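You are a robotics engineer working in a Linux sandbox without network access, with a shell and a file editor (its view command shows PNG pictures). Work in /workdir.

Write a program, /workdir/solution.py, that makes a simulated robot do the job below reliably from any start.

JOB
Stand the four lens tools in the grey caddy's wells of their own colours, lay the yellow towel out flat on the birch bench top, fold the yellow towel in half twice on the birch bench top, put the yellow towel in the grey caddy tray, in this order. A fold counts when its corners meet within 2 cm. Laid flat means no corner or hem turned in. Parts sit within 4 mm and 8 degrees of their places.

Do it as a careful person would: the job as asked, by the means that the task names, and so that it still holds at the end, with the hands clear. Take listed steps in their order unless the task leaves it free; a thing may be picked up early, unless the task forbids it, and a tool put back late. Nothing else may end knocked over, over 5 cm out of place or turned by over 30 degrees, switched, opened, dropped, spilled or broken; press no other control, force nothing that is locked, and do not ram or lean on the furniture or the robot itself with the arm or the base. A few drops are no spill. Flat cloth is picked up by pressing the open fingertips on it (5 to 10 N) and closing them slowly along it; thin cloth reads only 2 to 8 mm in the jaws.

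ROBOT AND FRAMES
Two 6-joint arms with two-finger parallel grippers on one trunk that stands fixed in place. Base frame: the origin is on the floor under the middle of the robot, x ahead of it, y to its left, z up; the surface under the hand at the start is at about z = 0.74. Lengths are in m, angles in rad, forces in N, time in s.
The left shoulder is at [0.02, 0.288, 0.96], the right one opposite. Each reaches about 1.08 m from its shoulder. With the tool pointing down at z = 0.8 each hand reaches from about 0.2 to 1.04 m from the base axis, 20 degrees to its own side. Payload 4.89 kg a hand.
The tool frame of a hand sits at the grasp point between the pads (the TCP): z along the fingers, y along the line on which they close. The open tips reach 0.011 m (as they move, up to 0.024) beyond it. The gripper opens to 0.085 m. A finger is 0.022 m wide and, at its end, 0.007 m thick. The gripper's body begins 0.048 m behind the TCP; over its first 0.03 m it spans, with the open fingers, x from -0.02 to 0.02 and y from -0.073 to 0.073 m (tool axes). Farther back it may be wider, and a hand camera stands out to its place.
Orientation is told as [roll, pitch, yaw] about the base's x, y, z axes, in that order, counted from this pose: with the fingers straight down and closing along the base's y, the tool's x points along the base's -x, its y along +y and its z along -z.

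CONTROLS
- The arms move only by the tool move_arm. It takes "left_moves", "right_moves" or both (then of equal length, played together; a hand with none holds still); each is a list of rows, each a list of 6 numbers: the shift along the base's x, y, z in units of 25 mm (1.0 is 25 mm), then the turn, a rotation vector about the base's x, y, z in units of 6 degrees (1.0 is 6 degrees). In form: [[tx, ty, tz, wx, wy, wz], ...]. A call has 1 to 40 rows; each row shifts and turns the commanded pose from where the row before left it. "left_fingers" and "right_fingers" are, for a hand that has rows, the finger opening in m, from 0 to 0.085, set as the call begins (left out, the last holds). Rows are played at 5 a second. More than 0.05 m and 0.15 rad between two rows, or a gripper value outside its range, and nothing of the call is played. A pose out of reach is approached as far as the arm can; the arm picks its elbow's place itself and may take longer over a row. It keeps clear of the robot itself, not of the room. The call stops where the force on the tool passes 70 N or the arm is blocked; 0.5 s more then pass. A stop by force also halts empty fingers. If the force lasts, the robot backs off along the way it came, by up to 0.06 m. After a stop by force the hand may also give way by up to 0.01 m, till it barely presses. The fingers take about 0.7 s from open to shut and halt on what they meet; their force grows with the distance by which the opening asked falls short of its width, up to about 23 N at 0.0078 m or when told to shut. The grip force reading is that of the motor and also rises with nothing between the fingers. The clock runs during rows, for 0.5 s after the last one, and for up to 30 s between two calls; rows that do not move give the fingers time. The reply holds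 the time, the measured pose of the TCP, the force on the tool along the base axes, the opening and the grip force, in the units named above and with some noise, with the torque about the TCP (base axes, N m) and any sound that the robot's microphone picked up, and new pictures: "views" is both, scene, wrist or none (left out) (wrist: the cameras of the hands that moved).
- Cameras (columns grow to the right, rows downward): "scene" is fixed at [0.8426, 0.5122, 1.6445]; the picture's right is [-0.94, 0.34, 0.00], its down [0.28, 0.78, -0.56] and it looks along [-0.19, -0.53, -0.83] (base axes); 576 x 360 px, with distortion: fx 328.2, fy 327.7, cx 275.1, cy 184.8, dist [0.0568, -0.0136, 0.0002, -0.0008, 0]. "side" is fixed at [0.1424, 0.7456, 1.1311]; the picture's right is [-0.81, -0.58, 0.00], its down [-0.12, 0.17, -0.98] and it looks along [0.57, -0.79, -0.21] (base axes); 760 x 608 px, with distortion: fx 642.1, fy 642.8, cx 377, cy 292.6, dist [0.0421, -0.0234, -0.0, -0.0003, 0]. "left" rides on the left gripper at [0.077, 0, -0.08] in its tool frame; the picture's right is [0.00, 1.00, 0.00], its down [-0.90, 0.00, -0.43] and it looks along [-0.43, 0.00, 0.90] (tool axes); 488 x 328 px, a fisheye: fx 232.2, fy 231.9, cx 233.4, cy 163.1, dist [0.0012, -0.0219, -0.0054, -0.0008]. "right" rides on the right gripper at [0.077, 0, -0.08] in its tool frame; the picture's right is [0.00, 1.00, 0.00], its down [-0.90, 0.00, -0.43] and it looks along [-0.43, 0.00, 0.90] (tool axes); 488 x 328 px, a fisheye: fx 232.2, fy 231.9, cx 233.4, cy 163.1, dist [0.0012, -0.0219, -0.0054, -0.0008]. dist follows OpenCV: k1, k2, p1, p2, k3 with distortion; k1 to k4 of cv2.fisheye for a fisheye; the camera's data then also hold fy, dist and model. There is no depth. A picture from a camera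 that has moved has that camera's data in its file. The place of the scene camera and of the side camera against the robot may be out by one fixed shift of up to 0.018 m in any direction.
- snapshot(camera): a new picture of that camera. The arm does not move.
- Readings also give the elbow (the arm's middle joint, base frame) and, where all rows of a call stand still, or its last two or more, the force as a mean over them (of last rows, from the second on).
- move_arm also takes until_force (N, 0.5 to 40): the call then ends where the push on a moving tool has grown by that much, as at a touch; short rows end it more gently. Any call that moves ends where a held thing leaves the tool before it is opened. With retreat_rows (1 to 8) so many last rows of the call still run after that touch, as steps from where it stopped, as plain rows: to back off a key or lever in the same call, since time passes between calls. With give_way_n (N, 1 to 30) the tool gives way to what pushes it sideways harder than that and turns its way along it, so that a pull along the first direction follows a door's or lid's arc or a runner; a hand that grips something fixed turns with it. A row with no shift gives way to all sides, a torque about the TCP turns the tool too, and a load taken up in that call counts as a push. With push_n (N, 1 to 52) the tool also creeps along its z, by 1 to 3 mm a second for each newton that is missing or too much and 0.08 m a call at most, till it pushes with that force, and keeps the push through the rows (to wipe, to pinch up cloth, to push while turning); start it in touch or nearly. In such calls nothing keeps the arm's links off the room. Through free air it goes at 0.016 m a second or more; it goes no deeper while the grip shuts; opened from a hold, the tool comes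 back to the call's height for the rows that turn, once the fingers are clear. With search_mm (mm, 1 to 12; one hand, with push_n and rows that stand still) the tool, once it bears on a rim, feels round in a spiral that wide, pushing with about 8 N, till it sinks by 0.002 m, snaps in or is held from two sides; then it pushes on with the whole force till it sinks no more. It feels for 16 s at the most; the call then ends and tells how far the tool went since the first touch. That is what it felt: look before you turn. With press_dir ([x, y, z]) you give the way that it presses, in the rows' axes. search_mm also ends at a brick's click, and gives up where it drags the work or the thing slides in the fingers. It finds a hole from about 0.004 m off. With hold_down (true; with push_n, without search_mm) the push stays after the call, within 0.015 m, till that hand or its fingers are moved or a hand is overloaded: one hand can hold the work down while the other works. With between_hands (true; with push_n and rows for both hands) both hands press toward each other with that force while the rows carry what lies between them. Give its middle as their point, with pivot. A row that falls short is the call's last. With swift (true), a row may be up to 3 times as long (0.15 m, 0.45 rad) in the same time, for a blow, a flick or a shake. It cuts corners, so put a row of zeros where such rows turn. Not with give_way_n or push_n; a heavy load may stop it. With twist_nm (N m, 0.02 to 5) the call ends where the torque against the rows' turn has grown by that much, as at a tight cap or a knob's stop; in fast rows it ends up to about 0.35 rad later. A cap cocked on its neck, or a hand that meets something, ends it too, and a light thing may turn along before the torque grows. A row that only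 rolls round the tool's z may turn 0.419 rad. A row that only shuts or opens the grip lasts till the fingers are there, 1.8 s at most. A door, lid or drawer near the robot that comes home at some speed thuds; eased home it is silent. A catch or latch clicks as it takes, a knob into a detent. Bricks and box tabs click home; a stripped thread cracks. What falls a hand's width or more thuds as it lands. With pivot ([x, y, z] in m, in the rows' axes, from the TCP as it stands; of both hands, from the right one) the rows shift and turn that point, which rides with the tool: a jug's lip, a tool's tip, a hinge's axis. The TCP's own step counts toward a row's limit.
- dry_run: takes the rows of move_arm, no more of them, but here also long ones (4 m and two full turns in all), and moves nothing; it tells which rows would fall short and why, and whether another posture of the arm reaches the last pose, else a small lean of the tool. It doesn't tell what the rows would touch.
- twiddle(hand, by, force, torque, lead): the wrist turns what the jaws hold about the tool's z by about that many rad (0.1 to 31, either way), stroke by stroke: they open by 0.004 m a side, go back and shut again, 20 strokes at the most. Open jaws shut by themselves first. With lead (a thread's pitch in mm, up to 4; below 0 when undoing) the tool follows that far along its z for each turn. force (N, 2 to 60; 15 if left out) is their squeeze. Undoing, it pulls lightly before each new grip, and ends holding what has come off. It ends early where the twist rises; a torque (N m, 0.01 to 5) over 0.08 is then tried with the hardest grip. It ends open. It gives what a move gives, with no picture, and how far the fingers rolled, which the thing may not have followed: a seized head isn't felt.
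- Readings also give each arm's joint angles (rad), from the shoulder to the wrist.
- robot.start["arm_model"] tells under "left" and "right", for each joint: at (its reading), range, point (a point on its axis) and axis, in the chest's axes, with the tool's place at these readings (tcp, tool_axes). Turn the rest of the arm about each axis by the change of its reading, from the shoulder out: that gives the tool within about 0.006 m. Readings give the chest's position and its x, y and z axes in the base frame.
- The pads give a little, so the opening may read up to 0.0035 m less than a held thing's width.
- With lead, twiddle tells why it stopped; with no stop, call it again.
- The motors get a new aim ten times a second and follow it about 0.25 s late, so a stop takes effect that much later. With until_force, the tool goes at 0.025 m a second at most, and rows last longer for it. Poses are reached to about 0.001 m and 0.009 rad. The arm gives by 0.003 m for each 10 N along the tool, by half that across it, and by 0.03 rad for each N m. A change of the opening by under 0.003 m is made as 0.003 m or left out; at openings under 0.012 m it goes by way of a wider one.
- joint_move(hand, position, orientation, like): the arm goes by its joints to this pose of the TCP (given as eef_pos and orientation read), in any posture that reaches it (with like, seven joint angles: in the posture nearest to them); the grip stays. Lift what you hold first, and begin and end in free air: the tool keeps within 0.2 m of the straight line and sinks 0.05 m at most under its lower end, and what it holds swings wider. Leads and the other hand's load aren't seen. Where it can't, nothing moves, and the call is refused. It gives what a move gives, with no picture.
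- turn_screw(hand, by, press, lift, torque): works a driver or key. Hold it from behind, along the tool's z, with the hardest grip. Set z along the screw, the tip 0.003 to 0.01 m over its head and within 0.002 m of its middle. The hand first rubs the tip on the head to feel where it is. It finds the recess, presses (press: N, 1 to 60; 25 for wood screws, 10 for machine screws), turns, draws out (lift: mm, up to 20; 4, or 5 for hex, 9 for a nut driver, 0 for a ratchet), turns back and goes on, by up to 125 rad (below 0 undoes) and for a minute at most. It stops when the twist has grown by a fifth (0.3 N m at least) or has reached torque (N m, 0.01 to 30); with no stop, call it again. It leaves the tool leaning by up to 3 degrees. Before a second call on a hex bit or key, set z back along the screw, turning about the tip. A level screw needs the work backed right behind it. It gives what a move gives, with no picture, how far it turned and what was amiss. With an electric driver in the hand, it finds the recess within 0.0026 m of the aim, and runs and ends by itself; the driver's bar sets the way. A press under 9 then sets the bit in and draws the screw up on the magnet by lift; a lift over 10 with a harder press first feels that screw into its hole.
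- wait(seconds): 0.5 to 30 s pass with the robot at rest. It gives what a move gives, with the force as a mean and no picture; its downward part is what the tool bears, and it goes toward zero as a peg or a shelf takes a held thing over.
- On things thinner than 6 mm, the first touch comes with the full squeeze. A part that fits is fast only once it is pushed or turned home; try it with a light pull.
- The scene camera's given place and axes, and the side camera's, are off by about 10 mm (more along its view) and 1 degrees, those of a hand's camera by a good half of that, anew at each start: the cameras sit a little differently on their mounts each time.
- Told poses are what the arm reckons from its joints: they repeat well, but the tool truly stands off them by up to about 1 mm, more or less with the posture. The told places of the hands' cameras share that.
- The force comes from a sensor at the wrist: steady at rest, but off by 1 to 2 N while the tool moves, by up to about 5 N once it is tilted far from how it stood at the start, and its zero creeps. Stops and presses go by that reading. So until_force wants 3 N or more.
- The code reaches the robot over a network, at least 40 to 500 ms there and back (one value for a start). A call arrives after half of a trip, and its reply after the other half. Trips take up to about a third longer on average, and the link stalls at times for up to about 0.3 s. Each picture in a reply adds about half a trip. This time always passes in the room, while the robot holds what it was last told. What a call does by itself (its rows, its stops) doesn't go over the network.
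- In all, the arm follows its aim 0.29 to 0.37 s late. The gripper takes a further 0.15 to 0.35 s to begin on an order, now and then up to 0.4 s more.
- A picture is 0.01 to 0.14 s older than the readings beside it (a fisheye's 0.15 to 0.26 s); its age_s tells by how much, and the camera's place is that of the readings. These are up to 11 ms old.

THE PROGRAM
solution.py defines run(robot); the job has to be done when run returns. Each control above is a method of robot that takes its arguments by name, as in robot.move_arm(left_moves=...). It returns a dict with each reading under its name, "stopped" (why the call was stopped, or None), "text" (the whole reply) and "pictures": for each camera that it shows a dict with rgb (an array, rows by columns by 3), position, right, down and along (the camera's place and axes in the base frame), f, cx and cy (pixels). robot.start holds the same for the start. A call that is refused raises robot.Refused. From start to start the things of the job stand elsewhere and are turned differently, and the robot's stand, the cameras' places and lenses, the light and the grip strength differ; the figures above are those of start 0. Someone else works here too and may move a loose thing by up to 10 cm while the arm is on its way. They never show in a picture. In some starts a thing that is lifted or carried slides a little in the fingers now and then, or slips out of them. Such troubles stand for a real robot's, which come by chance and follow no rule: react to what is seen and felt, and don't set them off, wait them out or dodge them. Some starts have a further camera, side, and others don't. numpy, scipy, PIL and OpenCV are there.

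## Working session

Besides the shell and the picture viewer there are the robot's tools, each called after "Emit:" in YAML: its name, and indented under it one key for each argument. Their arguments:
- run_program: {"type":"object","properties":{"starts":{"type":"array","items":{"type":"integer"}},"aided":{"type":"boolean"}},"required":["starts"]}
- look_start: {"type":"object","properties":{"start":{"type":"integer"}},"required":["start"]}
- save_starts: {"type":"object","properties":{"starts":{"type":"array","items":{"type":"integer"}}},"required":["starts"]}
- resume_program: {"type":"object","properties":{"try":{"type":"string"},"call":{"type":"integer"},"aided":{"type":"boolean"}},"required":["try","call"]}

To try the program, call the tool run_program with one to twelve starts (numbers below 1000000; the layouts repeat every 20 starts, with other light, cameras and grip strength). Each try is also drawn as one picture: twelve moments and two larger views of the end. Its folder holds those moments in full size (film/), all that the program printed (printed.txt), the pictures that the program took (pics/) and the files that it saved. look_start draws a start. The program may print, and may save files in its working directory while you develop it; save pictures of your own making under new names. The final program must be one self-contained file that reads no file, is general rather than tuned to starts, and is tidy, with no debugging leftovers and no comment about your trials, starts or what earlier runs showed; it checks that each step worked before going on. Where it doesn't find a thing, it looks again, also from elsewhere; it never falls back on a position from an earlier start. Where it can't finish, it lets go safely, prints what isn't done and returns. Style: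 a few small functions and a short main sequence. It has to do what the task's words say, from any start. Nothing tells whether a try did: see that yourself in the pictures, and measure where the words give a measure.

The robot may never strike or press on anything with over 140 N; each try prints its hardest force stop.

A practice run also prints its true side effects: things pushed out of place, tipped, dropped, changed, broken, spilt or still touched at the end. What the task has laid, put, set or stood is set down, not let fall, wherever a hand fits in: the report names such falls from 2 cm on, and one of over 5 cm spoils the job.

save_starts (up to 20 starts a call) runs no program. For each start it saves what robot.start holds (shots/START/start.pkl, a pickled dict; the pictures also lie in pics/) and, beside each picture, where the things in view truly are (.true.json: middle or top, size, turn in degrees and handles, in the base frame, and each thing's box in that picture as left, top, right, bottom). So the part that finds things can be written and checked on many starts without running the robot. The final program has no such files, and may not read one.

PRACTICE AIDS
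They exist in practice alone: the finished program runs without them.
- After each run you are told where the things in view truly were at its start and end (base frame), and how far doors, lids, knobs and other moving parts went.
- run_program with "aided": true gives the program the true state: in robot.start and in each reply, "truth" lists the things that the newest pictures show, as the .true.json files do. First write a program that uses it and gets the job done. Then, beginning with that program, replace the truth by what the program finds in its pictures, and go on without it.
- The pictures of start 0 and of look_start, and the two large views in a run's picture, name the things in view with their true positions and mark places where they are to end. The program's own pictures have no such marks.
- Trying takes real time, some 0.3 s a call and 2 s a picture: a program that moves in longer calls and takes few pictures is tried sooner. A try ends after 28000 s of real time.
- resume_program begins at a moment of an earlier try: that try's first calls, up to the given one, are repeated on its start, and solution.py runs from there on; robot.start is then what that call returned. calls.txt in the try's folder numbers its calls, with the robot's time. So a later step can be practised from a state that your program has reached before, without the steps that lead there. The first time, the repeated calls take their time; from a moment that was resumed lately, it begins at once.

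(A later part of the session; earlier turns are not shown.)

View /tmp/a.png

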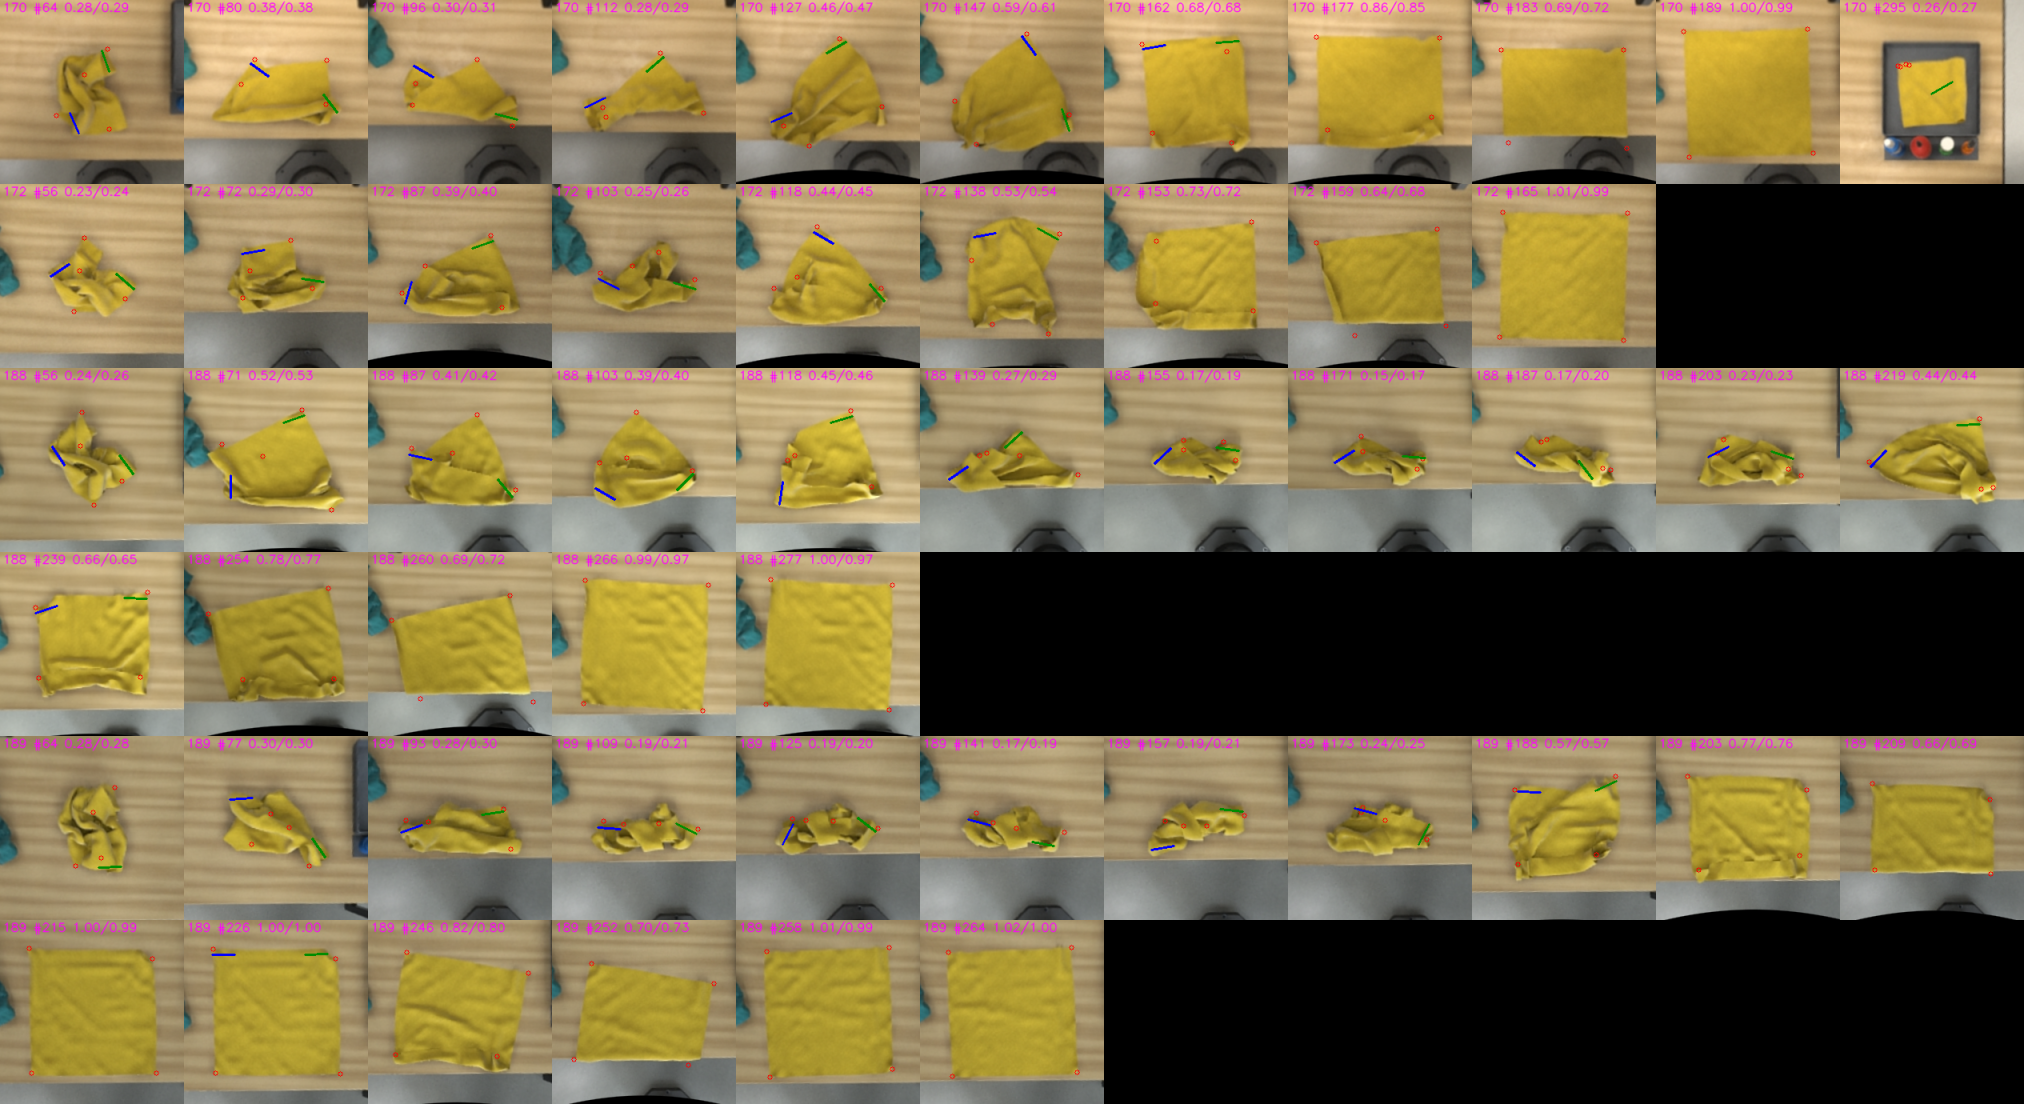

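```bash
cd /workdir/dev; wc -l p1_core.py p2_rig.py p3_tools.py p4_cloth.py e9.py mk.sh; cat mk.sh; cat e9.py; cat p1_core.py
```

```text
  185 p1_core.py
  113 p2_rig.py
  338 p3_tools.py
  673 p4_cloth.py
   15 e9.py
    2 mk.sh
 1326 total
#!/bin/bash
cd /workdir/dev; cat p1_core.py p2_rig.py p3_tools.py p4_cloth.py "$@" dbg.py > ../solution.py; python3 -m pyflakes ../solution.py 2>/dev/null || python3 -m py_compile ../solution.py


PARAMS, PATIENCE = {}, 750
WATCH = {"draw_into_tray", "take_at_edge"}
def spread(folds):
    t = _Spy.it.truth.get("yellow towel")
    if not t: return None
    c = np.array(t["own_corners"]); d = sorted(round(1000 * np.linalg.norm(a - b)) for a, b in itertools.combinations(c, 2))
    return "TRUE", (d[:2] if folds == 1 else d), t["top_z"]
_stow = stow_towel
def stow_towel(rig, bench):
    global CREASE_OVERHANG
    CREASE_OVERHANG = (0.035, 0.035, 0.042)[int(bench.caddy[0] * 1e6) % 3]
    PARAMS["hang"] = CREASE_OVERHANG
    _stow(rig, bench)
"""Stow four lens tools in the caddy, spread the towel, fold it twice and lay it in the tray."""
import collections
import functools
import itertools

import cv2
import numpy as np
from scipy.optimize import least_squares
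from scipy.spatial.transform import Rotation

TABLE = 0.74
DOWN = np.diag([-1.0, 1.0, -1.0])
SIDE = {"left": 1, "right": -1}
BOTH = ("left", "right")
CAMERA = np.array([0.077, 0, -0.08])  # in the tool frame
TRAVEL = 0.16  # height of the TCP at which the fingers pass over everything on the bench
PATIENCE = 3000  # the robot's time after which the towel is given up

# Profiles are (height, radius) in mm, the first `coloured` points of them in the tool's colour.
Tool = collections.namedtuple("Tool", "name profile coloured grip_height grip_width well_offset well_radius")
TOOLS = {
    "orange": Tool("orange brush", [(0, 10), (48, 10), (53, 6), (60, 5.5), (75, 7.5), (82, 6.5)],
                   3, 0.055, 0.020, -0.088, 14.5),
    "green": Tool("green swab tube", [(0, 13), (65, 13), (66, 13.5), (80, 13.5)], 2, 0.062, 0.027, -0.0362, 17.5),
    "blue": Tool("blue spray bottle", [(0, 16), (62, 16), (72, 9), (82, 9), (83, 6), (95, 6)],
                 3, 0.060, 0.032, 0.084, 20.5),
    "red": Tool("red blower", [(0, 20), (20, 20), (40, 23), (55, 20.5), (66, 15), (75, 7), (77, 5), (112, 2)],
                7, 0.067, 0.046, 0.024, 25),
}
WELL_FLOOR, WELL_RIM = 0.003, 0.0265
TRAY_OFFSET = 0.142  # from the row of wells to the middle of the tray
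TRAY, TOWEL = 0.226, 0.312  # side lengths
HEM_OVERHANG, CREASE_OVERHANG = 0.018, 0.042  # how far the folded towel stands out over the bench's edge to be gripped


class GiveUp(Exception):
    """A step cannot be finished."""


def unit(v):
    return np.asarray(v, float) / max(np.linalg.norm(v), 1e-9)


def turn(axis, degrees):
    return Rotation.from_rotvec(unit(axis) * np.radians(degrees)).as_matrix()


def direction(degrees):
    return np.array([np.cos(np.radians(degrees)), np.sin(np.radians(degrees))])


def wrap(degrees, middle=0):
    return (degrees - middle + 180) % 360 - 180 + middle


def heading(v):
    return np.degrees(np.arctan2(v[1], v[0]))


def above(xy, height):
    return np.insert(np.asarray(xy, float)[..., :2], 2, TABLE + height, axis=-1)


def upright(yaw=0.0):
    return turn([0, 0, 1], yaw) @ DOWN


def yaw_of(rotation):
    return heading([rotation[1, 1], -rotation[0, 1]])


# ---------------------------------------------------------------- cameras

def balanced(rgb):
    """The picture's colours, scaled so that the birch top has its usual tint and a green of 1."""
    rgb = cv2.GaussianBlur(rgb.astype(np.float32), (0, 0), 0.6) + 4
    warm, yellow = np.log(rgb[..., 0] / rgb[..., 1]), np.log(rgb[..., 1] / rgb[..., 2])
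    wood = (abs(warm - 0.19) < 0.14) & (abs(yellow - 0.38) < 0.18) & (rgb[..., 1] > 50)
    if wood.sum() < 500:
        return rgb / 160
    tint = np.exp([np.median(warm[wood]) - 0.19, 0, 0.38 - np.median(yellow[wood])])
    return rgb / (tint * np.median(rgb[..., 1][wood])).astype(np.float32)


def colour_mask(rgb, colour):
    r, g, b = rgb[..., 0], rgb[..., 1], rgb[..., 2]
    tests = {
        "red": lambda: (r > 1.7 * g) & (g - b < 0.25 * (r - b)) & (r - g > 0.1),
        "orange": lambda: (r > 1.5 * g) & (g - b > 0.27 * (r - b)) & (r > 2.7 * b) & (r - g > 0.15),
        "green": lambda: (g > 1.2 * r) & (g > 1.2 * b) & (g - r > 0.05),
        "blue": lambda: (b > 1.3 * r) & (b > 1.12 * g) & (b - r > 0.07),
        "yellow": lambda: (g > 1.9 * b) & (r > g) & (r < 1.4 * g) & (g > 0.15),
        "wood": lambda: (r > 1.08 * g) & (r < 1.4 * g) & (g > 1.25 * b) & (g < 1.9 * b) & (g > 0.3),
    }
    return tests[colour]().astype(np.uint8)


def sample(image, pixels):
    flat = np.asarray(pixels, np.float32).reshape(-1, pixels.shape[-2], 2)
    values = cv2.remap(image, flat, None, cv2.INTER_LINEAR)
    return values.reshape(pixels.shape[:-1] + image.shape[2:])


class View:
    """A hand camera's picture, its told place corrected by the mount's error."""

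    def __init__(self, picture, mount):
        self.picture = picture
        told = np.array([picture[k] for k in ("right", "down", "along")], float)
        self.axes = Rotation.from_rotvec(mount[:3]).as_matrix() @ told
        self.place = np.array(picture["position"], float) + told.T @ mount[3:]
        self.lens = np.array([[picture["f"], 0, picture["cx"]], [0, picture["fy"], picture["cy"]], [0, 0, 1]])
        self.dist = np.array(picture["dist"], float)

    def rgb(self):
        return balanced(self.picture["rgb"])

    def clear(self):
        """Where nothing but wood or the towel shows."""
        mask = colour_mask(self.rgb, "wood") | colour_mask(self.rgb, "yellow")
        return cv2.morphologyEx(mask, cv2.MORPH_CLOSE, np.ones((7, 7)))

    def mask(self, colour):
        return cv2.GaussianBlur(colour_mask(self.rgb, colour).astype(np.float32), (0, 0), 0.6)

    def project(self, points):
        local = (np.asarray(points, float) - self.place) @ self.axes.T
        radial = np.maximum(np.hypot(local[..., 0], local[..., 1]), 1e-9)
        angle = np.arctan2(radial, local[..., 2])
        bent = np.where(angle < 1.2, angle * np.polyval([*self.dist[::-1], 1], angle ** 2), 9)
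        return local[..., :2] * (bent / radial)[..., None] * self.lens.diagonal()[:2] + self.lens[:2, 2]

    def rays(self, pixels):
        flat = cv2.fisheye.undistortPoints(np.asarray(pixels, float).reshape(-1, 1, 2), self.lens, self.dist)[:, 0]
        return np.c_[flat, np.ones(len(flat))] @ self.axes

    def hit(self, pixels, height):
        rays = self.rays(pixels)
        return self.place[:2] + rays[:, :2] * ((TABLE + height - self.place[2]) / rays[:, 2:])

    def blobs(self, colour, height):
        """Where patches of a colour would lie if they were at this height."""
        _, _, stats, centres = cv2.connectedComponentsWithStats(colour_mask(self.rgb, colour))
        centres = centres[1:][stats[1:, 4] >= 20]
        return [xy for xy in (self.hit(centres, height) if len(centres) else [])
                if np.linalg.norm(xy - self.place[:2]) < 1.6 * (self.place[2] - TABLE)]


def silhouette(view, profile, xy):
    """Points on the outline of an upright round thing, and the outward direction at each in the picture."""
    profile = np.array(profile) / 1000
    heights = np.linspace(profile[0, 0], profile[-1, 0], 30)
    radii = np.interp(heights, *profile.T)
    angles = np.linspace(0, 2 * np.pi, 96, endpoint=False)
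    outward = np.tile(np.c_[np.cos(angles), np.sin(angles), 0 * angles], (len(heights), 1))
    points = above(xy, 0) + outward * np.repeat(radii, 96)[:, None] + np.outer(np.repeat(heights, 96), [0, 0, 1])
    rays = points - view.place
    passing = view.place[:2] + rays[:, None, :2] * ((TABLE + heights - view.place[2]) / rays[:, 2:])[..., None]
    free = np.flatnonzero((np.linalg.norm(passing - xy, axis=2) - radii).min(axis=1) > -0.00003)
    free = free[np.unique(np.round(view.project(points[free]) / 2), axis=0, return_index=True)[1]]
    normals = view.project(points[free] + 0.001 * outward[free]) - view.project(points[free])
    return points[free], normals / (np.linalg.norm(normals, axis=1, keepdims=True) + 1e-9)


def slide(view, image, points, normals, span, step, merit):
    """The shift over the bench at which the image differs most between an outline's inside and outside."""
    steps = np.arange(-span, span + step / 2, step)
    shifts = np.array([(x, y, 0) for x in steps for y in steps])
    pixels = view.project(points + shifts[:, None])
    scores = merit(sample(image, pixels - normals) - sample(image, pixels + normals)).mean(axis=1)
    return shifts[scores.argmax(), :2], float(scores.max())


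def locate(view, colour, profile, xy, span, coloured=None):
    """A round thing's place near xy, and the share of its coloured outline that shows."""
    points, normals = silhouette(view, coloured or profile, xy)
    shift, share = slide(view, view.mask(colour), points, 2 * normals, span, 0.0012, lambda d: d)
    image = np.sqrt(view.rgb)
    image -= 0.7 * image.mean(axis=2, keepdims=True)
    for span, step in ((0.003, 0.0005), (0.0006, 0.00015)):
        shift += slide(view, image, *silhouette(view, profile, xy + shift), span, step,
                       lambda d: np.linalg.norm(d, axis=-1) ** 0.5)[0]
    return xy + shift, share
```

```bash
cd /workdir/dev; sed -n 1,520p p4_cloth.py
```

```text
# ---------------------------------------------------------------- seeing the towel

def aim(hand, target, distance):
    """A pose from which the camera sees the bench round a point, clear of the fingers."""
    for pitch in range(12, -50, -3):
        rotation = turn([0, 1, 0], pitch) @ upright()
        position = above(target, 0) - rotation @ (CAMERA + distance * unit([-0.22, 0, 1]))
        if in_reach(hand, position, rotation):
            break
    return position, rotation


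def clings(rig, hand):
    """Whether the towel hangs on one of the open fingers."""
    view, (position, rotation) = rig.view(hand), rig.pose(hand)
    pads = position + np.array([[0, 0.04, 0.005], [0, -0.04, 0.005]]) @ rotation.T
    return sample(cv2.blur(view.mask("yellow"), (25, 25)), view.project(pads)).max() > 0.1


def overview(rig, bench, xy, distance):
    """The left camera's view of the bench round a point, with the right hand out of the way and both hands empty."""
    aside = above([xy[0] - 0.15, min(xy[1] - 0.38, -0.25)], 0.28), upright()
    for _ in range(4):
        rig.move({"left": [aim("left", xy, distance)], "right": [aside]}, rest=2, views="wrist", fingers=0.085)
        caught = [hand for hand in BOTH if clings(rig, hand)]
        if not caught:
            break
        pull_off(rig, caught[0], bench.spot)
    return rig.view("left")


def bare(view, points):
    """Whether nothing but wood or the towel shows at these points."""
    return sample(view.clear, view.project(points))


def work_spot(view, bench):
    """The middle of the bare patch beside the caddy, nearest the robot, that best takes the spread towel."""
    grid = np.stack(np.meshgrid(*[np.arange(-0.4, 0.4, 0.005)] * 2, indexing="ij"), axis=-1) + bench.spot
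    free = bare(view, above(grid, 0)).astype(np.float32)
    free[abs(grid - bench.tray()[0] + [0.03, 0]).max(axis=2) < 0.12] = 0
    tight, wide = (cv2.blur(free, size, borderType=cv2.BORDER_CONSTANT) for size in ((71, 77), (101, 77)))
    score = tight + 0.2 * cv2.blur(wide, (21, 1)) - 0.3 * grid[..., 0]
    return grid[np.unravel_index(score.argmax(), score.shape)]


def front_edge(view, xy):
    """The x of the bench's front edge on the near side of a point."""
    grid = np.stack(np.meshgrid(np.arange(-0.3, 0, 0.0005), np.linspace(-0.25, 0.25, 41)), axis=-1) + xy
    rgb = sample(view.rgb, view.project(above(grid, 0)))
    warmth = (rgb[..., 0] - rgb[..., 2]).clip(0, 0.5)
    return np.median([grid[0, 10 + np.correlate(row, np.repeat([-1, 1], 10)).argmax(), 0] for row in warmth])


def towel_outline(view, height=0.003):
    """The towel's outline at this height: points 2 mm apart, anticlockwise, or None."""
    rgb = cv2.resize(view.rgb, None, fx=3, fy=3, interpolation=cv2.INTER_LINEAR)
    mask = cv2.morphologyEx(colour_mask(rgb, "yellow"), cv2.MORPH_CLOSE, np.ones((5, 5)))
    contour = max(cv2.findContours(mask, cv2.RETR_EXTERNAL, cv2.CHAIN_APPROX_NONE)[0], key=cv2.contourArea, default=[])
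    if len(contour) < 200:
        return None
    points = view.hit((contour[::3, 0] - 1) / 3, height)
    if cv2.contourArea(points.astype(np.float32), True) < 0:
        points = points[::-1]
    points = np.vstack([points, points[:1]])
    length = np.r_[0, np.cumsum(np.linalg.norm(np.diff(points, axis=0), axis=1))]
    return np.column_stack([np.interp(np.arange(0, length[-1], 0.002), length, p) for p in points.T])


def find_towel(rig, bench, xy, distance):
    """A view centred on the towel, sought first round xy, and its outline."""
    for offset in ((0, 0), (0, -0.25), (0, 0.25), (0.15, 0)):
        view = overview(rig, bench, xy + offset, distance if offset == (0, 0) else 0.55)
        outline = towel_outline(view)
        if outline is not None and np.linalg.norm(middle(outline) - xy - offset) > 0.08:
            view = overview(rig, bench, middle(outline), distance)
            outline = towel_outline(view)
        if outline is not None:
            return view, outline
    raise GiveUp("the towel was not found")


def middle(outline):
    return (outline.max(axis=0) + outline.min(axis=0)) / 2


def cover(outline):
    """The share of the spread towel's area that the outline holds."""
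    return cv2.contourArea(outline.astype(np.float32)) / TOWEL ** 2


Vertex = collections.namedtuple("Vertex", "xy angle outward missing")


def vertices(outline):
    """The outline's outward corners; of a towel that is nearly spread, where its four corners belong."""
    if cover(outline) > 0.9:
        return [Vertex(xy, 90, heading(xy - middle(outline)), max(1.4 * gap - 0.005, 0))
                for xy, gap in zip(quadrangle(outline), measure(outline)[1])]
    ahead, behind = (heading((np.roll(outline, k, axis=0) - outline).T) for k in (-16, 16))
    angles = (behind - ahead) % 360
    sharpest = np.min([np.roll(angles, k) for k in range(-12, 13)], axis=0)
    return [Vertex(outline[i], angles[i], ahead[i] + angles[i] / 2 + 180, 0)
            for i in np.flatnonzero((angles == sharpest) & (angles < 150))]


def quadrangle(outline, yaw=0):
    """Where four straight edges fitted to the outline meet: far left, far right, near right, near left along yaw."""
    box = cv2.boxPoints(cv2.minAreaRect(outline.astype(np.float32)))
    box = box[np.argsort((yaw + 90 - heading((box - box.mean(axis=0)).T)) % 360)]
    ends, lines = [np.linalg.norm(outline - corner, axis=1).argmin() for corner in box], []
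    for start, end in zip(np.roll(ends, -1), ends):
        edge = np.roll(outline, -start, axis=0)[:max((end - start) % len(outline), 8)]
        edge = edge[len(edge) // 8:-(len(edge) // 8)]
        normal = np.linalg.svd(edge - edge.mean(axis=0))[2][1]
        lines.append([*normal, -normal @ edge.mean(axis=0)])
    meets = np.cross(np.roll(lines, 1, axis=0), lines)
    return meets[:, :2] / (meets[:, 2:] + 1e-12)


def measure(outline, yaw=0):
    """The lengths of the far, right, near and left edge, and how far the outline falls short of each corner."""
    corners = quadrangle(outline, yaw)
    return (np.linalg.norm(corners - np.roll(corners, -1, axis=0), axis=1),
            np.linalg.norm(outline - corners[:, None], axis=2).min(axis=1))


def roughness(view, outline):
    """How strongly ridges and loose edges shade the top of the towel."""
    grid = np.stack(np.meshgrid(*map(np.arange, outline.min(axis=0) - 0.01, outline.max(axis=0) + 0.01, [0.001] * 2)), axis=-1)
    shade = np.log(sample(view.rgb, view.project(above(grid, 0.006)))[..., :2].sum(axis=2) + 0.001)
    inside = cv2.fillPoly(np.zeros(shade.shape, np.uint8), [np.int32((outline - grid[0, 0]) / 0.001)], 1)
    relief = abs(cv2.GaussianBlur(shade, (0, 0), 1.5) - cv2.GaussianBlur(shade, (0, 0), 4))
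    return np.sort(relief * cv2.erode(inside, np.ones((25, 25))), axis=None)[-300]


def is_flat(view, outline):
    sides, gaps = measure(outline)
    return cover(outline) > 0.96 and sides.min() > 0.97 * TOWEL and gaps.max() < 0.011 and roughness(view, outline) < 0.04


# ---------------------------------------------------------------- pinching the towel

Pinch = collections.namedtuple("Pinch", "cost xy rotation outward opening edge")


def pressing(force):
    return dict(push_n=force, press_dir=[0, 0, -1])


def tip_pose(xy, height, rotation):
    """The pose that has the fingertips at this height over xy."""
    return above(xy, height + 0.011 * abs(rotation[2, 0]) + 0.012 * abs(rotation[2, 1])) - 0.024 * rotation[:, 2], rotation


def splayed(yaw, splay):
    """The hand turned by yaw, its wrist leaning toward the camera's side."""
    return turn([*direction(yaw + 90), 0], -splay) @ upright(yaw)


def level_grip(hand, xy, yaw):
    """The most upright turn of the hand that reaches xy with both fingertips on the bench, or None."""
    for lean in sorted(range(-32, 33, 4), key=abs):
        if -172 < yaw * SIDE[hand] < 130 and in_reach(hand, *tip_pose(xy, 0.03, splayed(yaw, lean))):
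            return splayed(yaw, lean)
    return None


def carry_pose(hand, xy, height, yaw, outward=None):
    rotation = level_grip(hand, xy, yaw) if height < 0.05 else None
    if rotation is None:
        rotation = leaned(hand, above(xy, height + 0.03), upright(yaw), outward)[1]
    return tip_pose(xy, height, rotation)


def pinch_at(hand, outline, xy, yaw, outward, opening):
    """The pinch that closes on xy with the hand turned so, or None where it is out of reach."""
    rotation, distances = level_grip(hand, xy, yaw), np.linalg.norm(outline - xy, axis=1)
    if rotation is None:
        return None
    cost = 0.002 * np.degrees(np.arccos(-rotation[2, 2].clip(-1, 1))) + 0.00003 * abs(yaw)
    return Pinch(cost, xy, rotation, outward, opening, outline[distances < distances.min() + 0.048])


def has_room(pinch, view, bench):
    points = hand_points(pinch.opening + 0.006) @ pinch.rotation.T + tip_pose(pinch.xy, 0, pinch.rotation)[0]
    return bare(view, above(points[points[:, 2] < TABLE + 0.015], 0)).all() and clearance(points, bench.places()) > 0.008


def hem_pinches(hand, view, outline, vertex, bench):
    """Ways to pinch beside a vertex, closing along one of its two edges so that its tip stays uncreased."""
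    found = []
    for sense, flip in itertools.product((1, -1), (90, -90)):
        outward = vertex.outward + sense * min(vertex.angle, 110) / 2
        xy = vertex.xy - (0.025 + vertex.missing) * direction(outward) - sense * 0.012 * direction(outward - 90)
        pinch = pinch_at(hand, outline, xy, wrap(outward + flip), outward, 0.056)
        if pinch and has_room(pinch, view, bench):
            found.append(pinch._replace(rotation=turn([*direction(outward + 90), 0], 2) @ pinch.rotation))
    return found


def edge_shift(view, edge, span=0.012):
    """How far a stretch of the towel's outline has moved, or None if it is not seen."""
    steps = np.roll(edge, -2, axis=0) - np.roll(edge, 2, axis=0)
    good = np.linalg.norm(steps, axis=1) < 0.01
    points = above(edge[good], 0.003)
    normals = view.project(points + 0.3 * np.cross(above(steps[good], -TABLE), [0, 0, 1])) - view.project(points)
    mask = cv2.GaussianBlur(view.mask("yellow"), (0, 0), 2)
    stay = 1 - 0.03 * np.linspace(-1, 1, 25) ** 2
    shift, share = slide(view, mask, points, normals, span, span / 12, lambda d: d * np.outer(stay, stay).reshape(-1, 1))
    dbg("   edge", shift, share)  #D
    return shift if share > 0.1 else None


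def squeeze(rig, plans):
    """Press the open fingertips on the cloth and close them; return the pinches that hold nothing."""
    hands = list(plans)
    rig.move({h: [tip_pose(p.xy, 0.006, p.rotation)] for h, p in plans.items()}, step=0.01, until_force=12)
    rig.grip(hands, None, rows=7, **pressing(7))
    rig.grip(hands, 0.0, rows=3, **pressing(7))
    rig.shift(hands, [0, 0, 0.012], step=0.012)
    return {h: p for h, p in plans.items() if not rig.holding(h)}


def take(rig, plans, follow=True):
    """Pinch the cloth as planned; return the pinches made, or None with the hands open and clear."""
    path = {h: [leaned(h, above(p.xy, 0.17), p.rotation), tip_pose(p.xy, 0.05, p.rotation)] for h, p in plans.items()}
    made = {}
    for attempt in range(3):
        if not rig.move(path, fingers={h: p.opening for h, p in plans.items()}, rest=2, views="wrist"):
            break
        shifts = {h: shift for h, p in plans.items() if (shift := edge_shift(rig.view(h), p.edge)) is not None}
        if len(shifts) < len(plans) and not attempt:
            break
        plans = {h: p._replace(xy=p.xy + shifts.get(h, 0), edge=p.edge + shifts.get(h, 0)) if follow else p for h, p in plans.items()}
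        made.update(plans)
        keep("pinch", plans=dict(plans), params=dict(PARAMS), attempt=attempt)  #D
        missed = squeeze(rig, plans)
        dbg("PINCH", attempt, *["%s o%.3f w%.4f/%.0f" % (h, p.opening, rig.width(h), rig.state[h + "_gripper_force"]) for h, p in plans.items()])  #D
        if not missed:
            return made
        plans = {h: p._replace(opening=min(p.opening + 0.014, 0.084), xy=p.xy - 0.007 * direction(p.outward))
                 for h, p in missed.items()}
        path = {h: [tip_pose(p.xy, 0.05, p.rotation)] for h, p in plans.items()}
    return let_go(rig, list(made or plans))


def carry(rig, poses, **options):
    """Move the hands on to their poses, also when the cloth slips out of one of them."""
    for _ in range(3):
        if rig.move({h: [pose] for h, pose in poses.items()}, **options) or "left the tool" not in (rig.state["stopped"] or ""):
            break


def let_go(rig, hands, strokes=None, opening=0.04, **options):
    """Open the hands and lift them; with strokes, smooth the pinched cloth down on the way."""
    if strokes:
        rig.move({h: [(rig.pose(h)[0] + [*strokes[h], 0], rig.pose(h)[1])] for h in hands}, step=0.01, fingers=opening, **options)
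    else:
        rig.grip(hands, opening)
    rig.move({h: [leaned(h, above(rig.pose(h)[0], max(TRAVEL, rig.pose(h)[0][2] - TABLE)), rig.pose(h)[1])] for h in hands})


class Pair:
    """Both hands, carrying the towel stretched between two pinches."""

    def __init__(self, rig, pinches):
        self.rig, chord = rig, pinches["left"].xy - pinches["right"].xy
        self.start, self.half = pinches["right"].xy + chord / 2, np.linalg.norm(chord) / 2
        self.skew = wrap(heading(chord) - 90)
        self.yaws = {h: wrap(yaw_of(p.rotation) - self.skew, -20 * SIDE[h]) for h, p in pinches.items()}

    def poses(self, xy, height, skew=0, lean=0):
        across = direction(90 + skew)
        poses = {h: carry_pose(h, xy + SIDE[h] * self.half * across, height, yaw + skew, [1, 0]) for h, yaw in self.yaws.items()}
        if lean:
            poses["right"] = tip_pose(xy - self.half * across, height, turn([*across, 0], lean) @ upright(self.yaws["right"] + skew))
        return poses

    def go(self, xy, height, skew=0, lean=0, **options):
        """Carry the towel there; tell whether both hands still hold it."""
        carry(self.rig, self.poses(xy, height, skew, lean), **options)
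        return all(self.rig.holding(h) for h in BOTH)

    def stretch(self):
        poses = {h: self.rig.pose(h) for h in BOTH}
        self.rig.move({h: [(p + [0, SIDE[h] * (0.21 - self.half), 0], r)] for h, (p, r) in poses.items()},
                      step=0.005, until_force=3)
        self.half += (self.rig.pose("left")[0] - self.rig.pose("right")[0] - poses["left"][0] + poses["right"][0])[1] / 2 - 0.003


# ---------------------------------------------------------------- spreading the towel

def staleness(left, right, outline, tried):
    """How often the towel was lifted at these two points to no avail, the points just let go of counting too."""
    share, near = cover(outline), np.interp(0.3, [0, 1], [outline[:, 0].min(), outline[:, 0].max()])
    repeats = sum(abs(before - share) < 0.07 and np.linalg.norm(points - [left, right], axis=1).max() < 0.06
                  for before, points in tried if before < 0.76)
    return repeats + 1.5 * (bool(tried) and max(left[0], right[0]) < near)


def hem_ends(outline, tips, tried):
    """Pairs of vertices to lift the towel by, the cheaper the more like the ends of its far hem, and their skew."""
    farness, fullness = np.interp(cover(outline), [0.35, 0.45], [0.08, 0.3]), np.interp(cover(outline), [0.55, 0.9], [0.6, 5])
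    costs = [0.0015 * min(abs(v.angle - 88), 40 if v.angle < 88 else 90) - farness * v.xy[0] for v in tips]
    for (i, p), (j, q) in itertools.permutations(enumerate(tips), 2):
        length, skew = np.linalg.norm(p.xy - q.xy), wrap(heading(p.xy - q.xy) - 90)
        if length > 0.15 and abs(skew) < 100:
            aside = (outline - q.xy) @ direction(skew)
            cost = costs[i] + costs[j] + fullness * abs(length - TOWEL) + 0.6 * min(aside.max(), -aside.min())
            yield cost + 0.0002 * abs(skew) + 0.1 * staleness(p.xy, q.xy, outline, tried), i, j, skew


def choose_pair(view, outline, bench, tried):
    """The best pinch for each hand with which both can lift and carry the towel, or None; it is noted as tried."""
    tips, options = vertices(outline), []
    ways = {(h, i): hem_pinches(h, view, outline, v, bench) for h in BOTH for i, v in enumerate(tips)}
    for cost, i, j, skew in hem_ends(outline, tips, tried):
        for left, right in itertools.product(ways["left", i], ways["right", j]):
            twist = abs(wrap(left.outward - skew - 90)) + abs(wrap(right.outward - skew + 90))
            options.append((cost + left.cost + right.cost + 0.001 * twist, {"left": left, "right": right}, i, j))
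    for _, plans, i, j in sorted(options, key=lambda option: option[0]):
        carried = Pair(None, plans).poses(bench.spot, 0.16)
        if (arms_apart({h: tip_pose(p.xy, 0, p.rotation) for h, p in plans.items()}) and arms_apart(carried)
                and all(-150 < SIDE[h] * yaw_of(rotation) < 120 for h, (_, rotation) in carried.items())):
            tried.append((cover(outline), np.array([tips[i].xy, tips[j].xy])))
            return plans
    return None


def trail(rig, hand, spot):
    """Hang the towel from one hand and lay it lengthwise on the work spot."""
    park(rig, BOTH[hand == "left"])
    here, rotation = rig.pose(hand)
    for xy, height in ((here, 0.38), (spot + [0.04, -0.1 * SIDE[hand]], 0.38), (spot + [-0.06, 0.15 * SIDE[hand]], 0.03)):
        carry(rig, {hand: carry_pose(hand, xy, height, yaw_of(rotation))})


def pull_off(rig, hand, spot):
    """Free a finger that the towel clings to: pin the towel down with the other hand and draw the first away."""
    other, pin = BOTH[hand == "left"], spot + [-0.015, 0.015 * SIDE[hand]]
    trail(rig, hand, spot)
    rig.move({other: [carry_pose(other, pin, height, 0) for height in (TRAVEL, 0.015)]}, fingers=0.02)
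    rig.grip([other], None, rows=7, hold_down=True, **pressing(18))
    rig.shift([hand], [0, 0.05 * SIDE[hand], 0.18], step=0.01, until_force=25)
    let_go(rig, [other])


def shake_out(rig, view, outline, bench, rng):
    """Bring the towel to the work spot with one hand, by a tip of it or else by its middle; tell if it was lifted."""
    ways = [(way.cost + 0.0005 * v.angle, h, way) for v in vertices(outline) for h in BOTH
            for way in hem_pinches(h, view, outline, v, bench)]
    centre = max(outline[::8] * 0.3 + 0.7 * middle(outline),
                 key=lambda xy: cv2.pointPolygonTest(outline.astype(np.float32), tuple(xy), True))
    for hand, yaw in itertools.product(BOTH, range(-90, 91, 30)):
        way = pinch_at(hand, outline, centre, yaw, yaw, 0.06)
        if way and clearance(hand_points(0.06) @ way.rotation.T + above(centre, 0.024), bench.places()) > 0.008:
            ways.append((way.cost + 0.1, hand, way))
    if not ways:
        raise GiveUp("the towel lies out of reach")
    _, hand, way = min(ways, key=lambda option: option[0] + 0.05 * rng.random())
    keep("plan", outline=outline, plans={hand: way})  #D
    park(rig, BOTH[hand == "left"])
    if pinches := take(rig, {hand: way}):
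        trail(rig, hand, bench.spot)
        let_go(rig, [hand])
    return bool(pinches)


def drape(rig, pair, spot, bunched):
    """Lift the towel by two points, draw it taut and lay it down toward the robot; a bunched one well short of the edge."""
    pair.half -= 0.005
    if pair.go((pair.start + spot) / 2, 0.16, pair.skew / 2) and pair.go(spot - [0.03, 0], 0.35):
        pair.stretch()
        run_up = next((x for x in np.arange(0.23, 0, -0.01)
                       if all(r[2, 2] < -0.52 for _, r in pair.poses(spot + [x, 0], 0.33).values())), 0)
        far, low = spot + [run_up, 0], np.interp(run_up, [0.17, 0.23], [0.32, 0.27])
        dbg("   way", -1, "run-up", far - spot, "half", pair.half)  #D
        if all(map(rig.holding, BOTH)) and pair.go(far, 0.33, rest=2) and pair.go(far, low):
            widest, run, wipe = (0.15, 0.125, 0.01) if bunched else (0.17, 0.145, -0.02)
            end = spot - [run if pair.half < widest else 0.08, 0]
            pair.go(end + [0.04, 0], 0.03, step=0.03)
            pair.go(end, 0.004, step=0.02)
            return let_go(rig, BOTH, {h: [wipe, 0.01 * SIDE[h]] for h in BOTH}, 0.06)
    holders = [h for h in BOTH if rig.holding(h)]
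    if holders:
        trail(rig, holders[0], spot)
    return let_go(rig, holders or BOTH)


def drag(rig, starts, ends):
    """Press the towel with both hands' fingertips and slide it over the bench."""
    turns = {h: level_grip(h, max(starts[h], ends[h], key=lambda xy: xy[0]), 0) for h in BOTH}
    if any(rotation is None for rotation in turns.values()):
        return
    rig.move({h: [tip_pose(starts[h], 0.05, turns[h])] for h in BOTH}, fingers=0.02)
    rig.move({h: [tip_pose(starts[h], 0.005, turns[h])] for h in BOTH}, step=0.012, until_force=12)
    rig.grip(BOTH, None, rows=3, **pressing(5))
    rig.move({h: [(rig.pose(h)[0] + [*(ends[h] - starts[h]), 0], turns[h])] for h in BOTH}, step=0.012, **pressing(5))
    rig.shift(BOTH, [0, 0, 0.08], step=0.02)


def pad_place(outline, xy, inward):
    """The first place from xy on at which both fingertips rest on the towel."""
    for place in xy + np.outer(np.arange(0, 0.08, 0.004), inward):
        if all(cv2.pointPolygonTest(outline.astype(np.float32), tuple(place + offset), False) > 0
               for offset in itertools.product((-0.009, 0.009), (-0.02, 0.02))):
            break
    return place


def smooth(rig, bench, outline):
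    """Slide the near hem off the bench so that it hangs open, and draw it back over the edge."""
    corners = quadrangle(outline)
    x = min(corners[2:, 0].mean() + 0.09, corners[:2, 0].mean() - 0.63 * TOWEL)
    starts = {h: pad_place(outline, [x, np.interp(x, *corners[side].T) - 0.04 * SIDE[h]], [0, -SIDE[h]])
              for h, side in zip(BOTH, ([3, 0], [2, 1]))}
    half = (starts["left"] - starts["right"])[1] / 2 + 0.005
    drag(rig, starts, {h: np.array([bench.front + 0.018, bench.spot[1] + SIDE[h] * half]) for h in BOTH})
    outline = find_towel(rig, bench, bench.spot - [0.05, 0], 0.45)[1]
    keep("plan", outline=outline, plans={})  #D
    corners = dict(zip(BOTH, quadrangle(outline)))
    starts = {h: pad_place(outline, corners[h] - [0.014, 0.03 * SIDE[h]], [-0.7, -0.7 * SIDE[h]]) for h in BOTH}
    drag(rig, starts, {h: starts[h] + [bench.front + TOWEL + 0.025, bench.spot[1] + SIDE[h] * TOWEL / 2] - corners[h] for h in BOTH})


def press_corners(rig, outline):
    """Brush each corner that looks blunt outward with the shut fingers and press it flat."""
    for hand, xy, gap in zip(("left", "right", "right", "left"), quadrangle(outline), measure(outline)[1]):
        if gap > 0.0065:
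            start, end = (carry_pose(hand, xy + inset * unit(middle(outline) - xy), 0.004, 0) for inset in (0.035 + 2 * gap, 0.01))
            park(rig, BOTH[hand == "left"])
            rig.move({hand: [leaned(hand, above(start[0], TRAVEL), start[1]), (start[0] + [0, 0, 0.04], start[1])]}, fingers=0.0)
            rig.move({hand: [start, end]}, step=0.015)
            rig.grip([hand], None, rows=3, **pressing(6))
            rig.shift([hand], [0, 0, 0.05], step=0.025)


def regrip(rig, view, outline, bench, tried, rng):
    """Drape the towel anew, with one hand where there is no grip for two; tell if it was lifted."""
    plans = choose_pair(view, outline, bench, tried)
    if plans is None:
        return shake_out(rig, view, outline, bench, rng)
    keep("plan", outline=outline, plans=plans)  #D
    if pinches := take(rig, plans):
        drape(rig, Pair(rig, pinches), bench.spot, cover(outline) < 0.45)
    return bool(pinches)


def spread_towel(rig, bench, rng):
    """Drape and smooth the towel until it lies flat; return its outline."""
    smoothed, misses, pressed, tried = 0, 0, False, []
    while rig.state["t"] < PATIENCE:
        view, outline = find_towel(rig, bench, bench.spot, 0.52)
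        bench.spot = work_spot(view, bench)
        bench.front = bench.front or front_edge(view, bench.spot)
        share, (sides, gaps) = cover(outline), measure(outline)
        dbg("ROUND cover %.2f" % share, is_flat(view, outline), sides, gaps, bench.spot - bench.caddy[:2], PARAMS)  #D
        keep("round", outline=outline, params=dict(PARAMS), way=-1)  #D
        placed = (abs(middle(outline) - bench.spot) < [0.12, 0.07]).all()
        nearly = placed and share > 0.72 and 0.88 < sides[0] / TOWEL < 1.1
        if placed and smoothed and not pressed and share > 0.96 and gaps.max() > 0.0065:
            keep("plan", outline=outline, plans={})  #D
            press_corners(rig, outline)
            pressed = True
        elif placed and smoothed and is_flat(view, outline):
            keep("plan", outline=outline, plans={})  #D
            return outline
        elif nearly and smoothed < (2 if share > 0.93 and gaps[:2].max() < 0.011 else 1):
            keep("plan", outline=outline, plans={})  #D
            smooth(rig, bench, outline)
            smoothed, pressed = smoothed + 1, False
        elif misses == 3:
            shake_out(rig, view, outline, bench, rng)
            smoothed, misses, pressed = 0, 0, False
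        elif regrip(rig, view, outline, bench, tried, rng):
            smoothed, misses, pressed = 0, 0, False
        else:
            misses += 1
    raise GiveUp("the towel could not be laid flat")


# ---------------------------------------------------------------- folding the towel

def is_folded(outline, times):
    """Whether the outline is that of the towel folded in half so many times, with no layer standing out."""
    sides = measure(outline)[0]
    dbg("FOLD%d" % times, sides, measure(outline)[1], spread(times), [0], PARAMS)  #D
    return (abs(sides / TOWEL - [0.5, 1 / times] * 2) < [0.05, 0.15 if times == 1 else 0.06] * 2).all()


def see_fold(rig, bench, xy, times):
    """The towel's outline if it lies near xy neatly folded so many times, else None."""
    view, outline = find_towel(rig, bench, xy, 0.4)
    keep("fold", stage=times, outline=outline, params=dict(PARAMS))  #D
    dbg("REPORT rough", times, roughness(view, outline))  #D
    return outline if is_folded(outline, times) and roughness(view, outline) < 0.045 else None


def fold_once(rig, bench, outline):
    """Lift the towel by both ends of its middle line and lay it down doubled, one end out over the bench's edge."""
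    corners = quadrangle(outline)
    ends = {"left": corners[[0, 3]].mean(axis=0), "right": corners[[1, 2]].mean(axis=0)}
    across = heading(ends["left"] - ends["right"])
    plans = {h: pinch_at(h, outline, ends[h] - SIDE[h] * 0.018 * direction(across), across,
                         across - 90 + 90 * SIDE[h], 0.045) for h in BOTH}
    pinches = None not in plans.values() and take(rig, plans, follow=False)
    if not pinches:
        return None
    pair = Pair(rig, pinches)
    end = np.array([bench.front + TOWEL / 2 - HEM_OVERHANG - pair.half, bench.spot[1] - 0.13])
    pair.go(pair.start, 0.17, pair.skew, step=0.02)
    for offset, height, skew in (((-0.05, 0.09), 0.17, 0), ((-0.05, 0.09), 0.08, 0), ((-0.02, 0.08), 0.08, -22), ((-0.01, 0.08), 0.08, -45),
                                 ((0, 0.07), 0.075, -68), ((0, 0.05), 0.055, -90), ((0, 0), 0.008, -90)):
        pair.go(end + offset + pair.half * direction(90 + skew), height, skew, -0.28 * skew, step=0.02)
    rig.grip(BOTH, 0.025)
    rig.move({h: [(p + [0, 0, 0.04] - 0.04 * r[:, 2], r)] for h in BOTH for p, r in [rig.pose(h)]}, step=0.025)
    return see_fold(rig, bench, end + [0.14, 0.06], 1)
```

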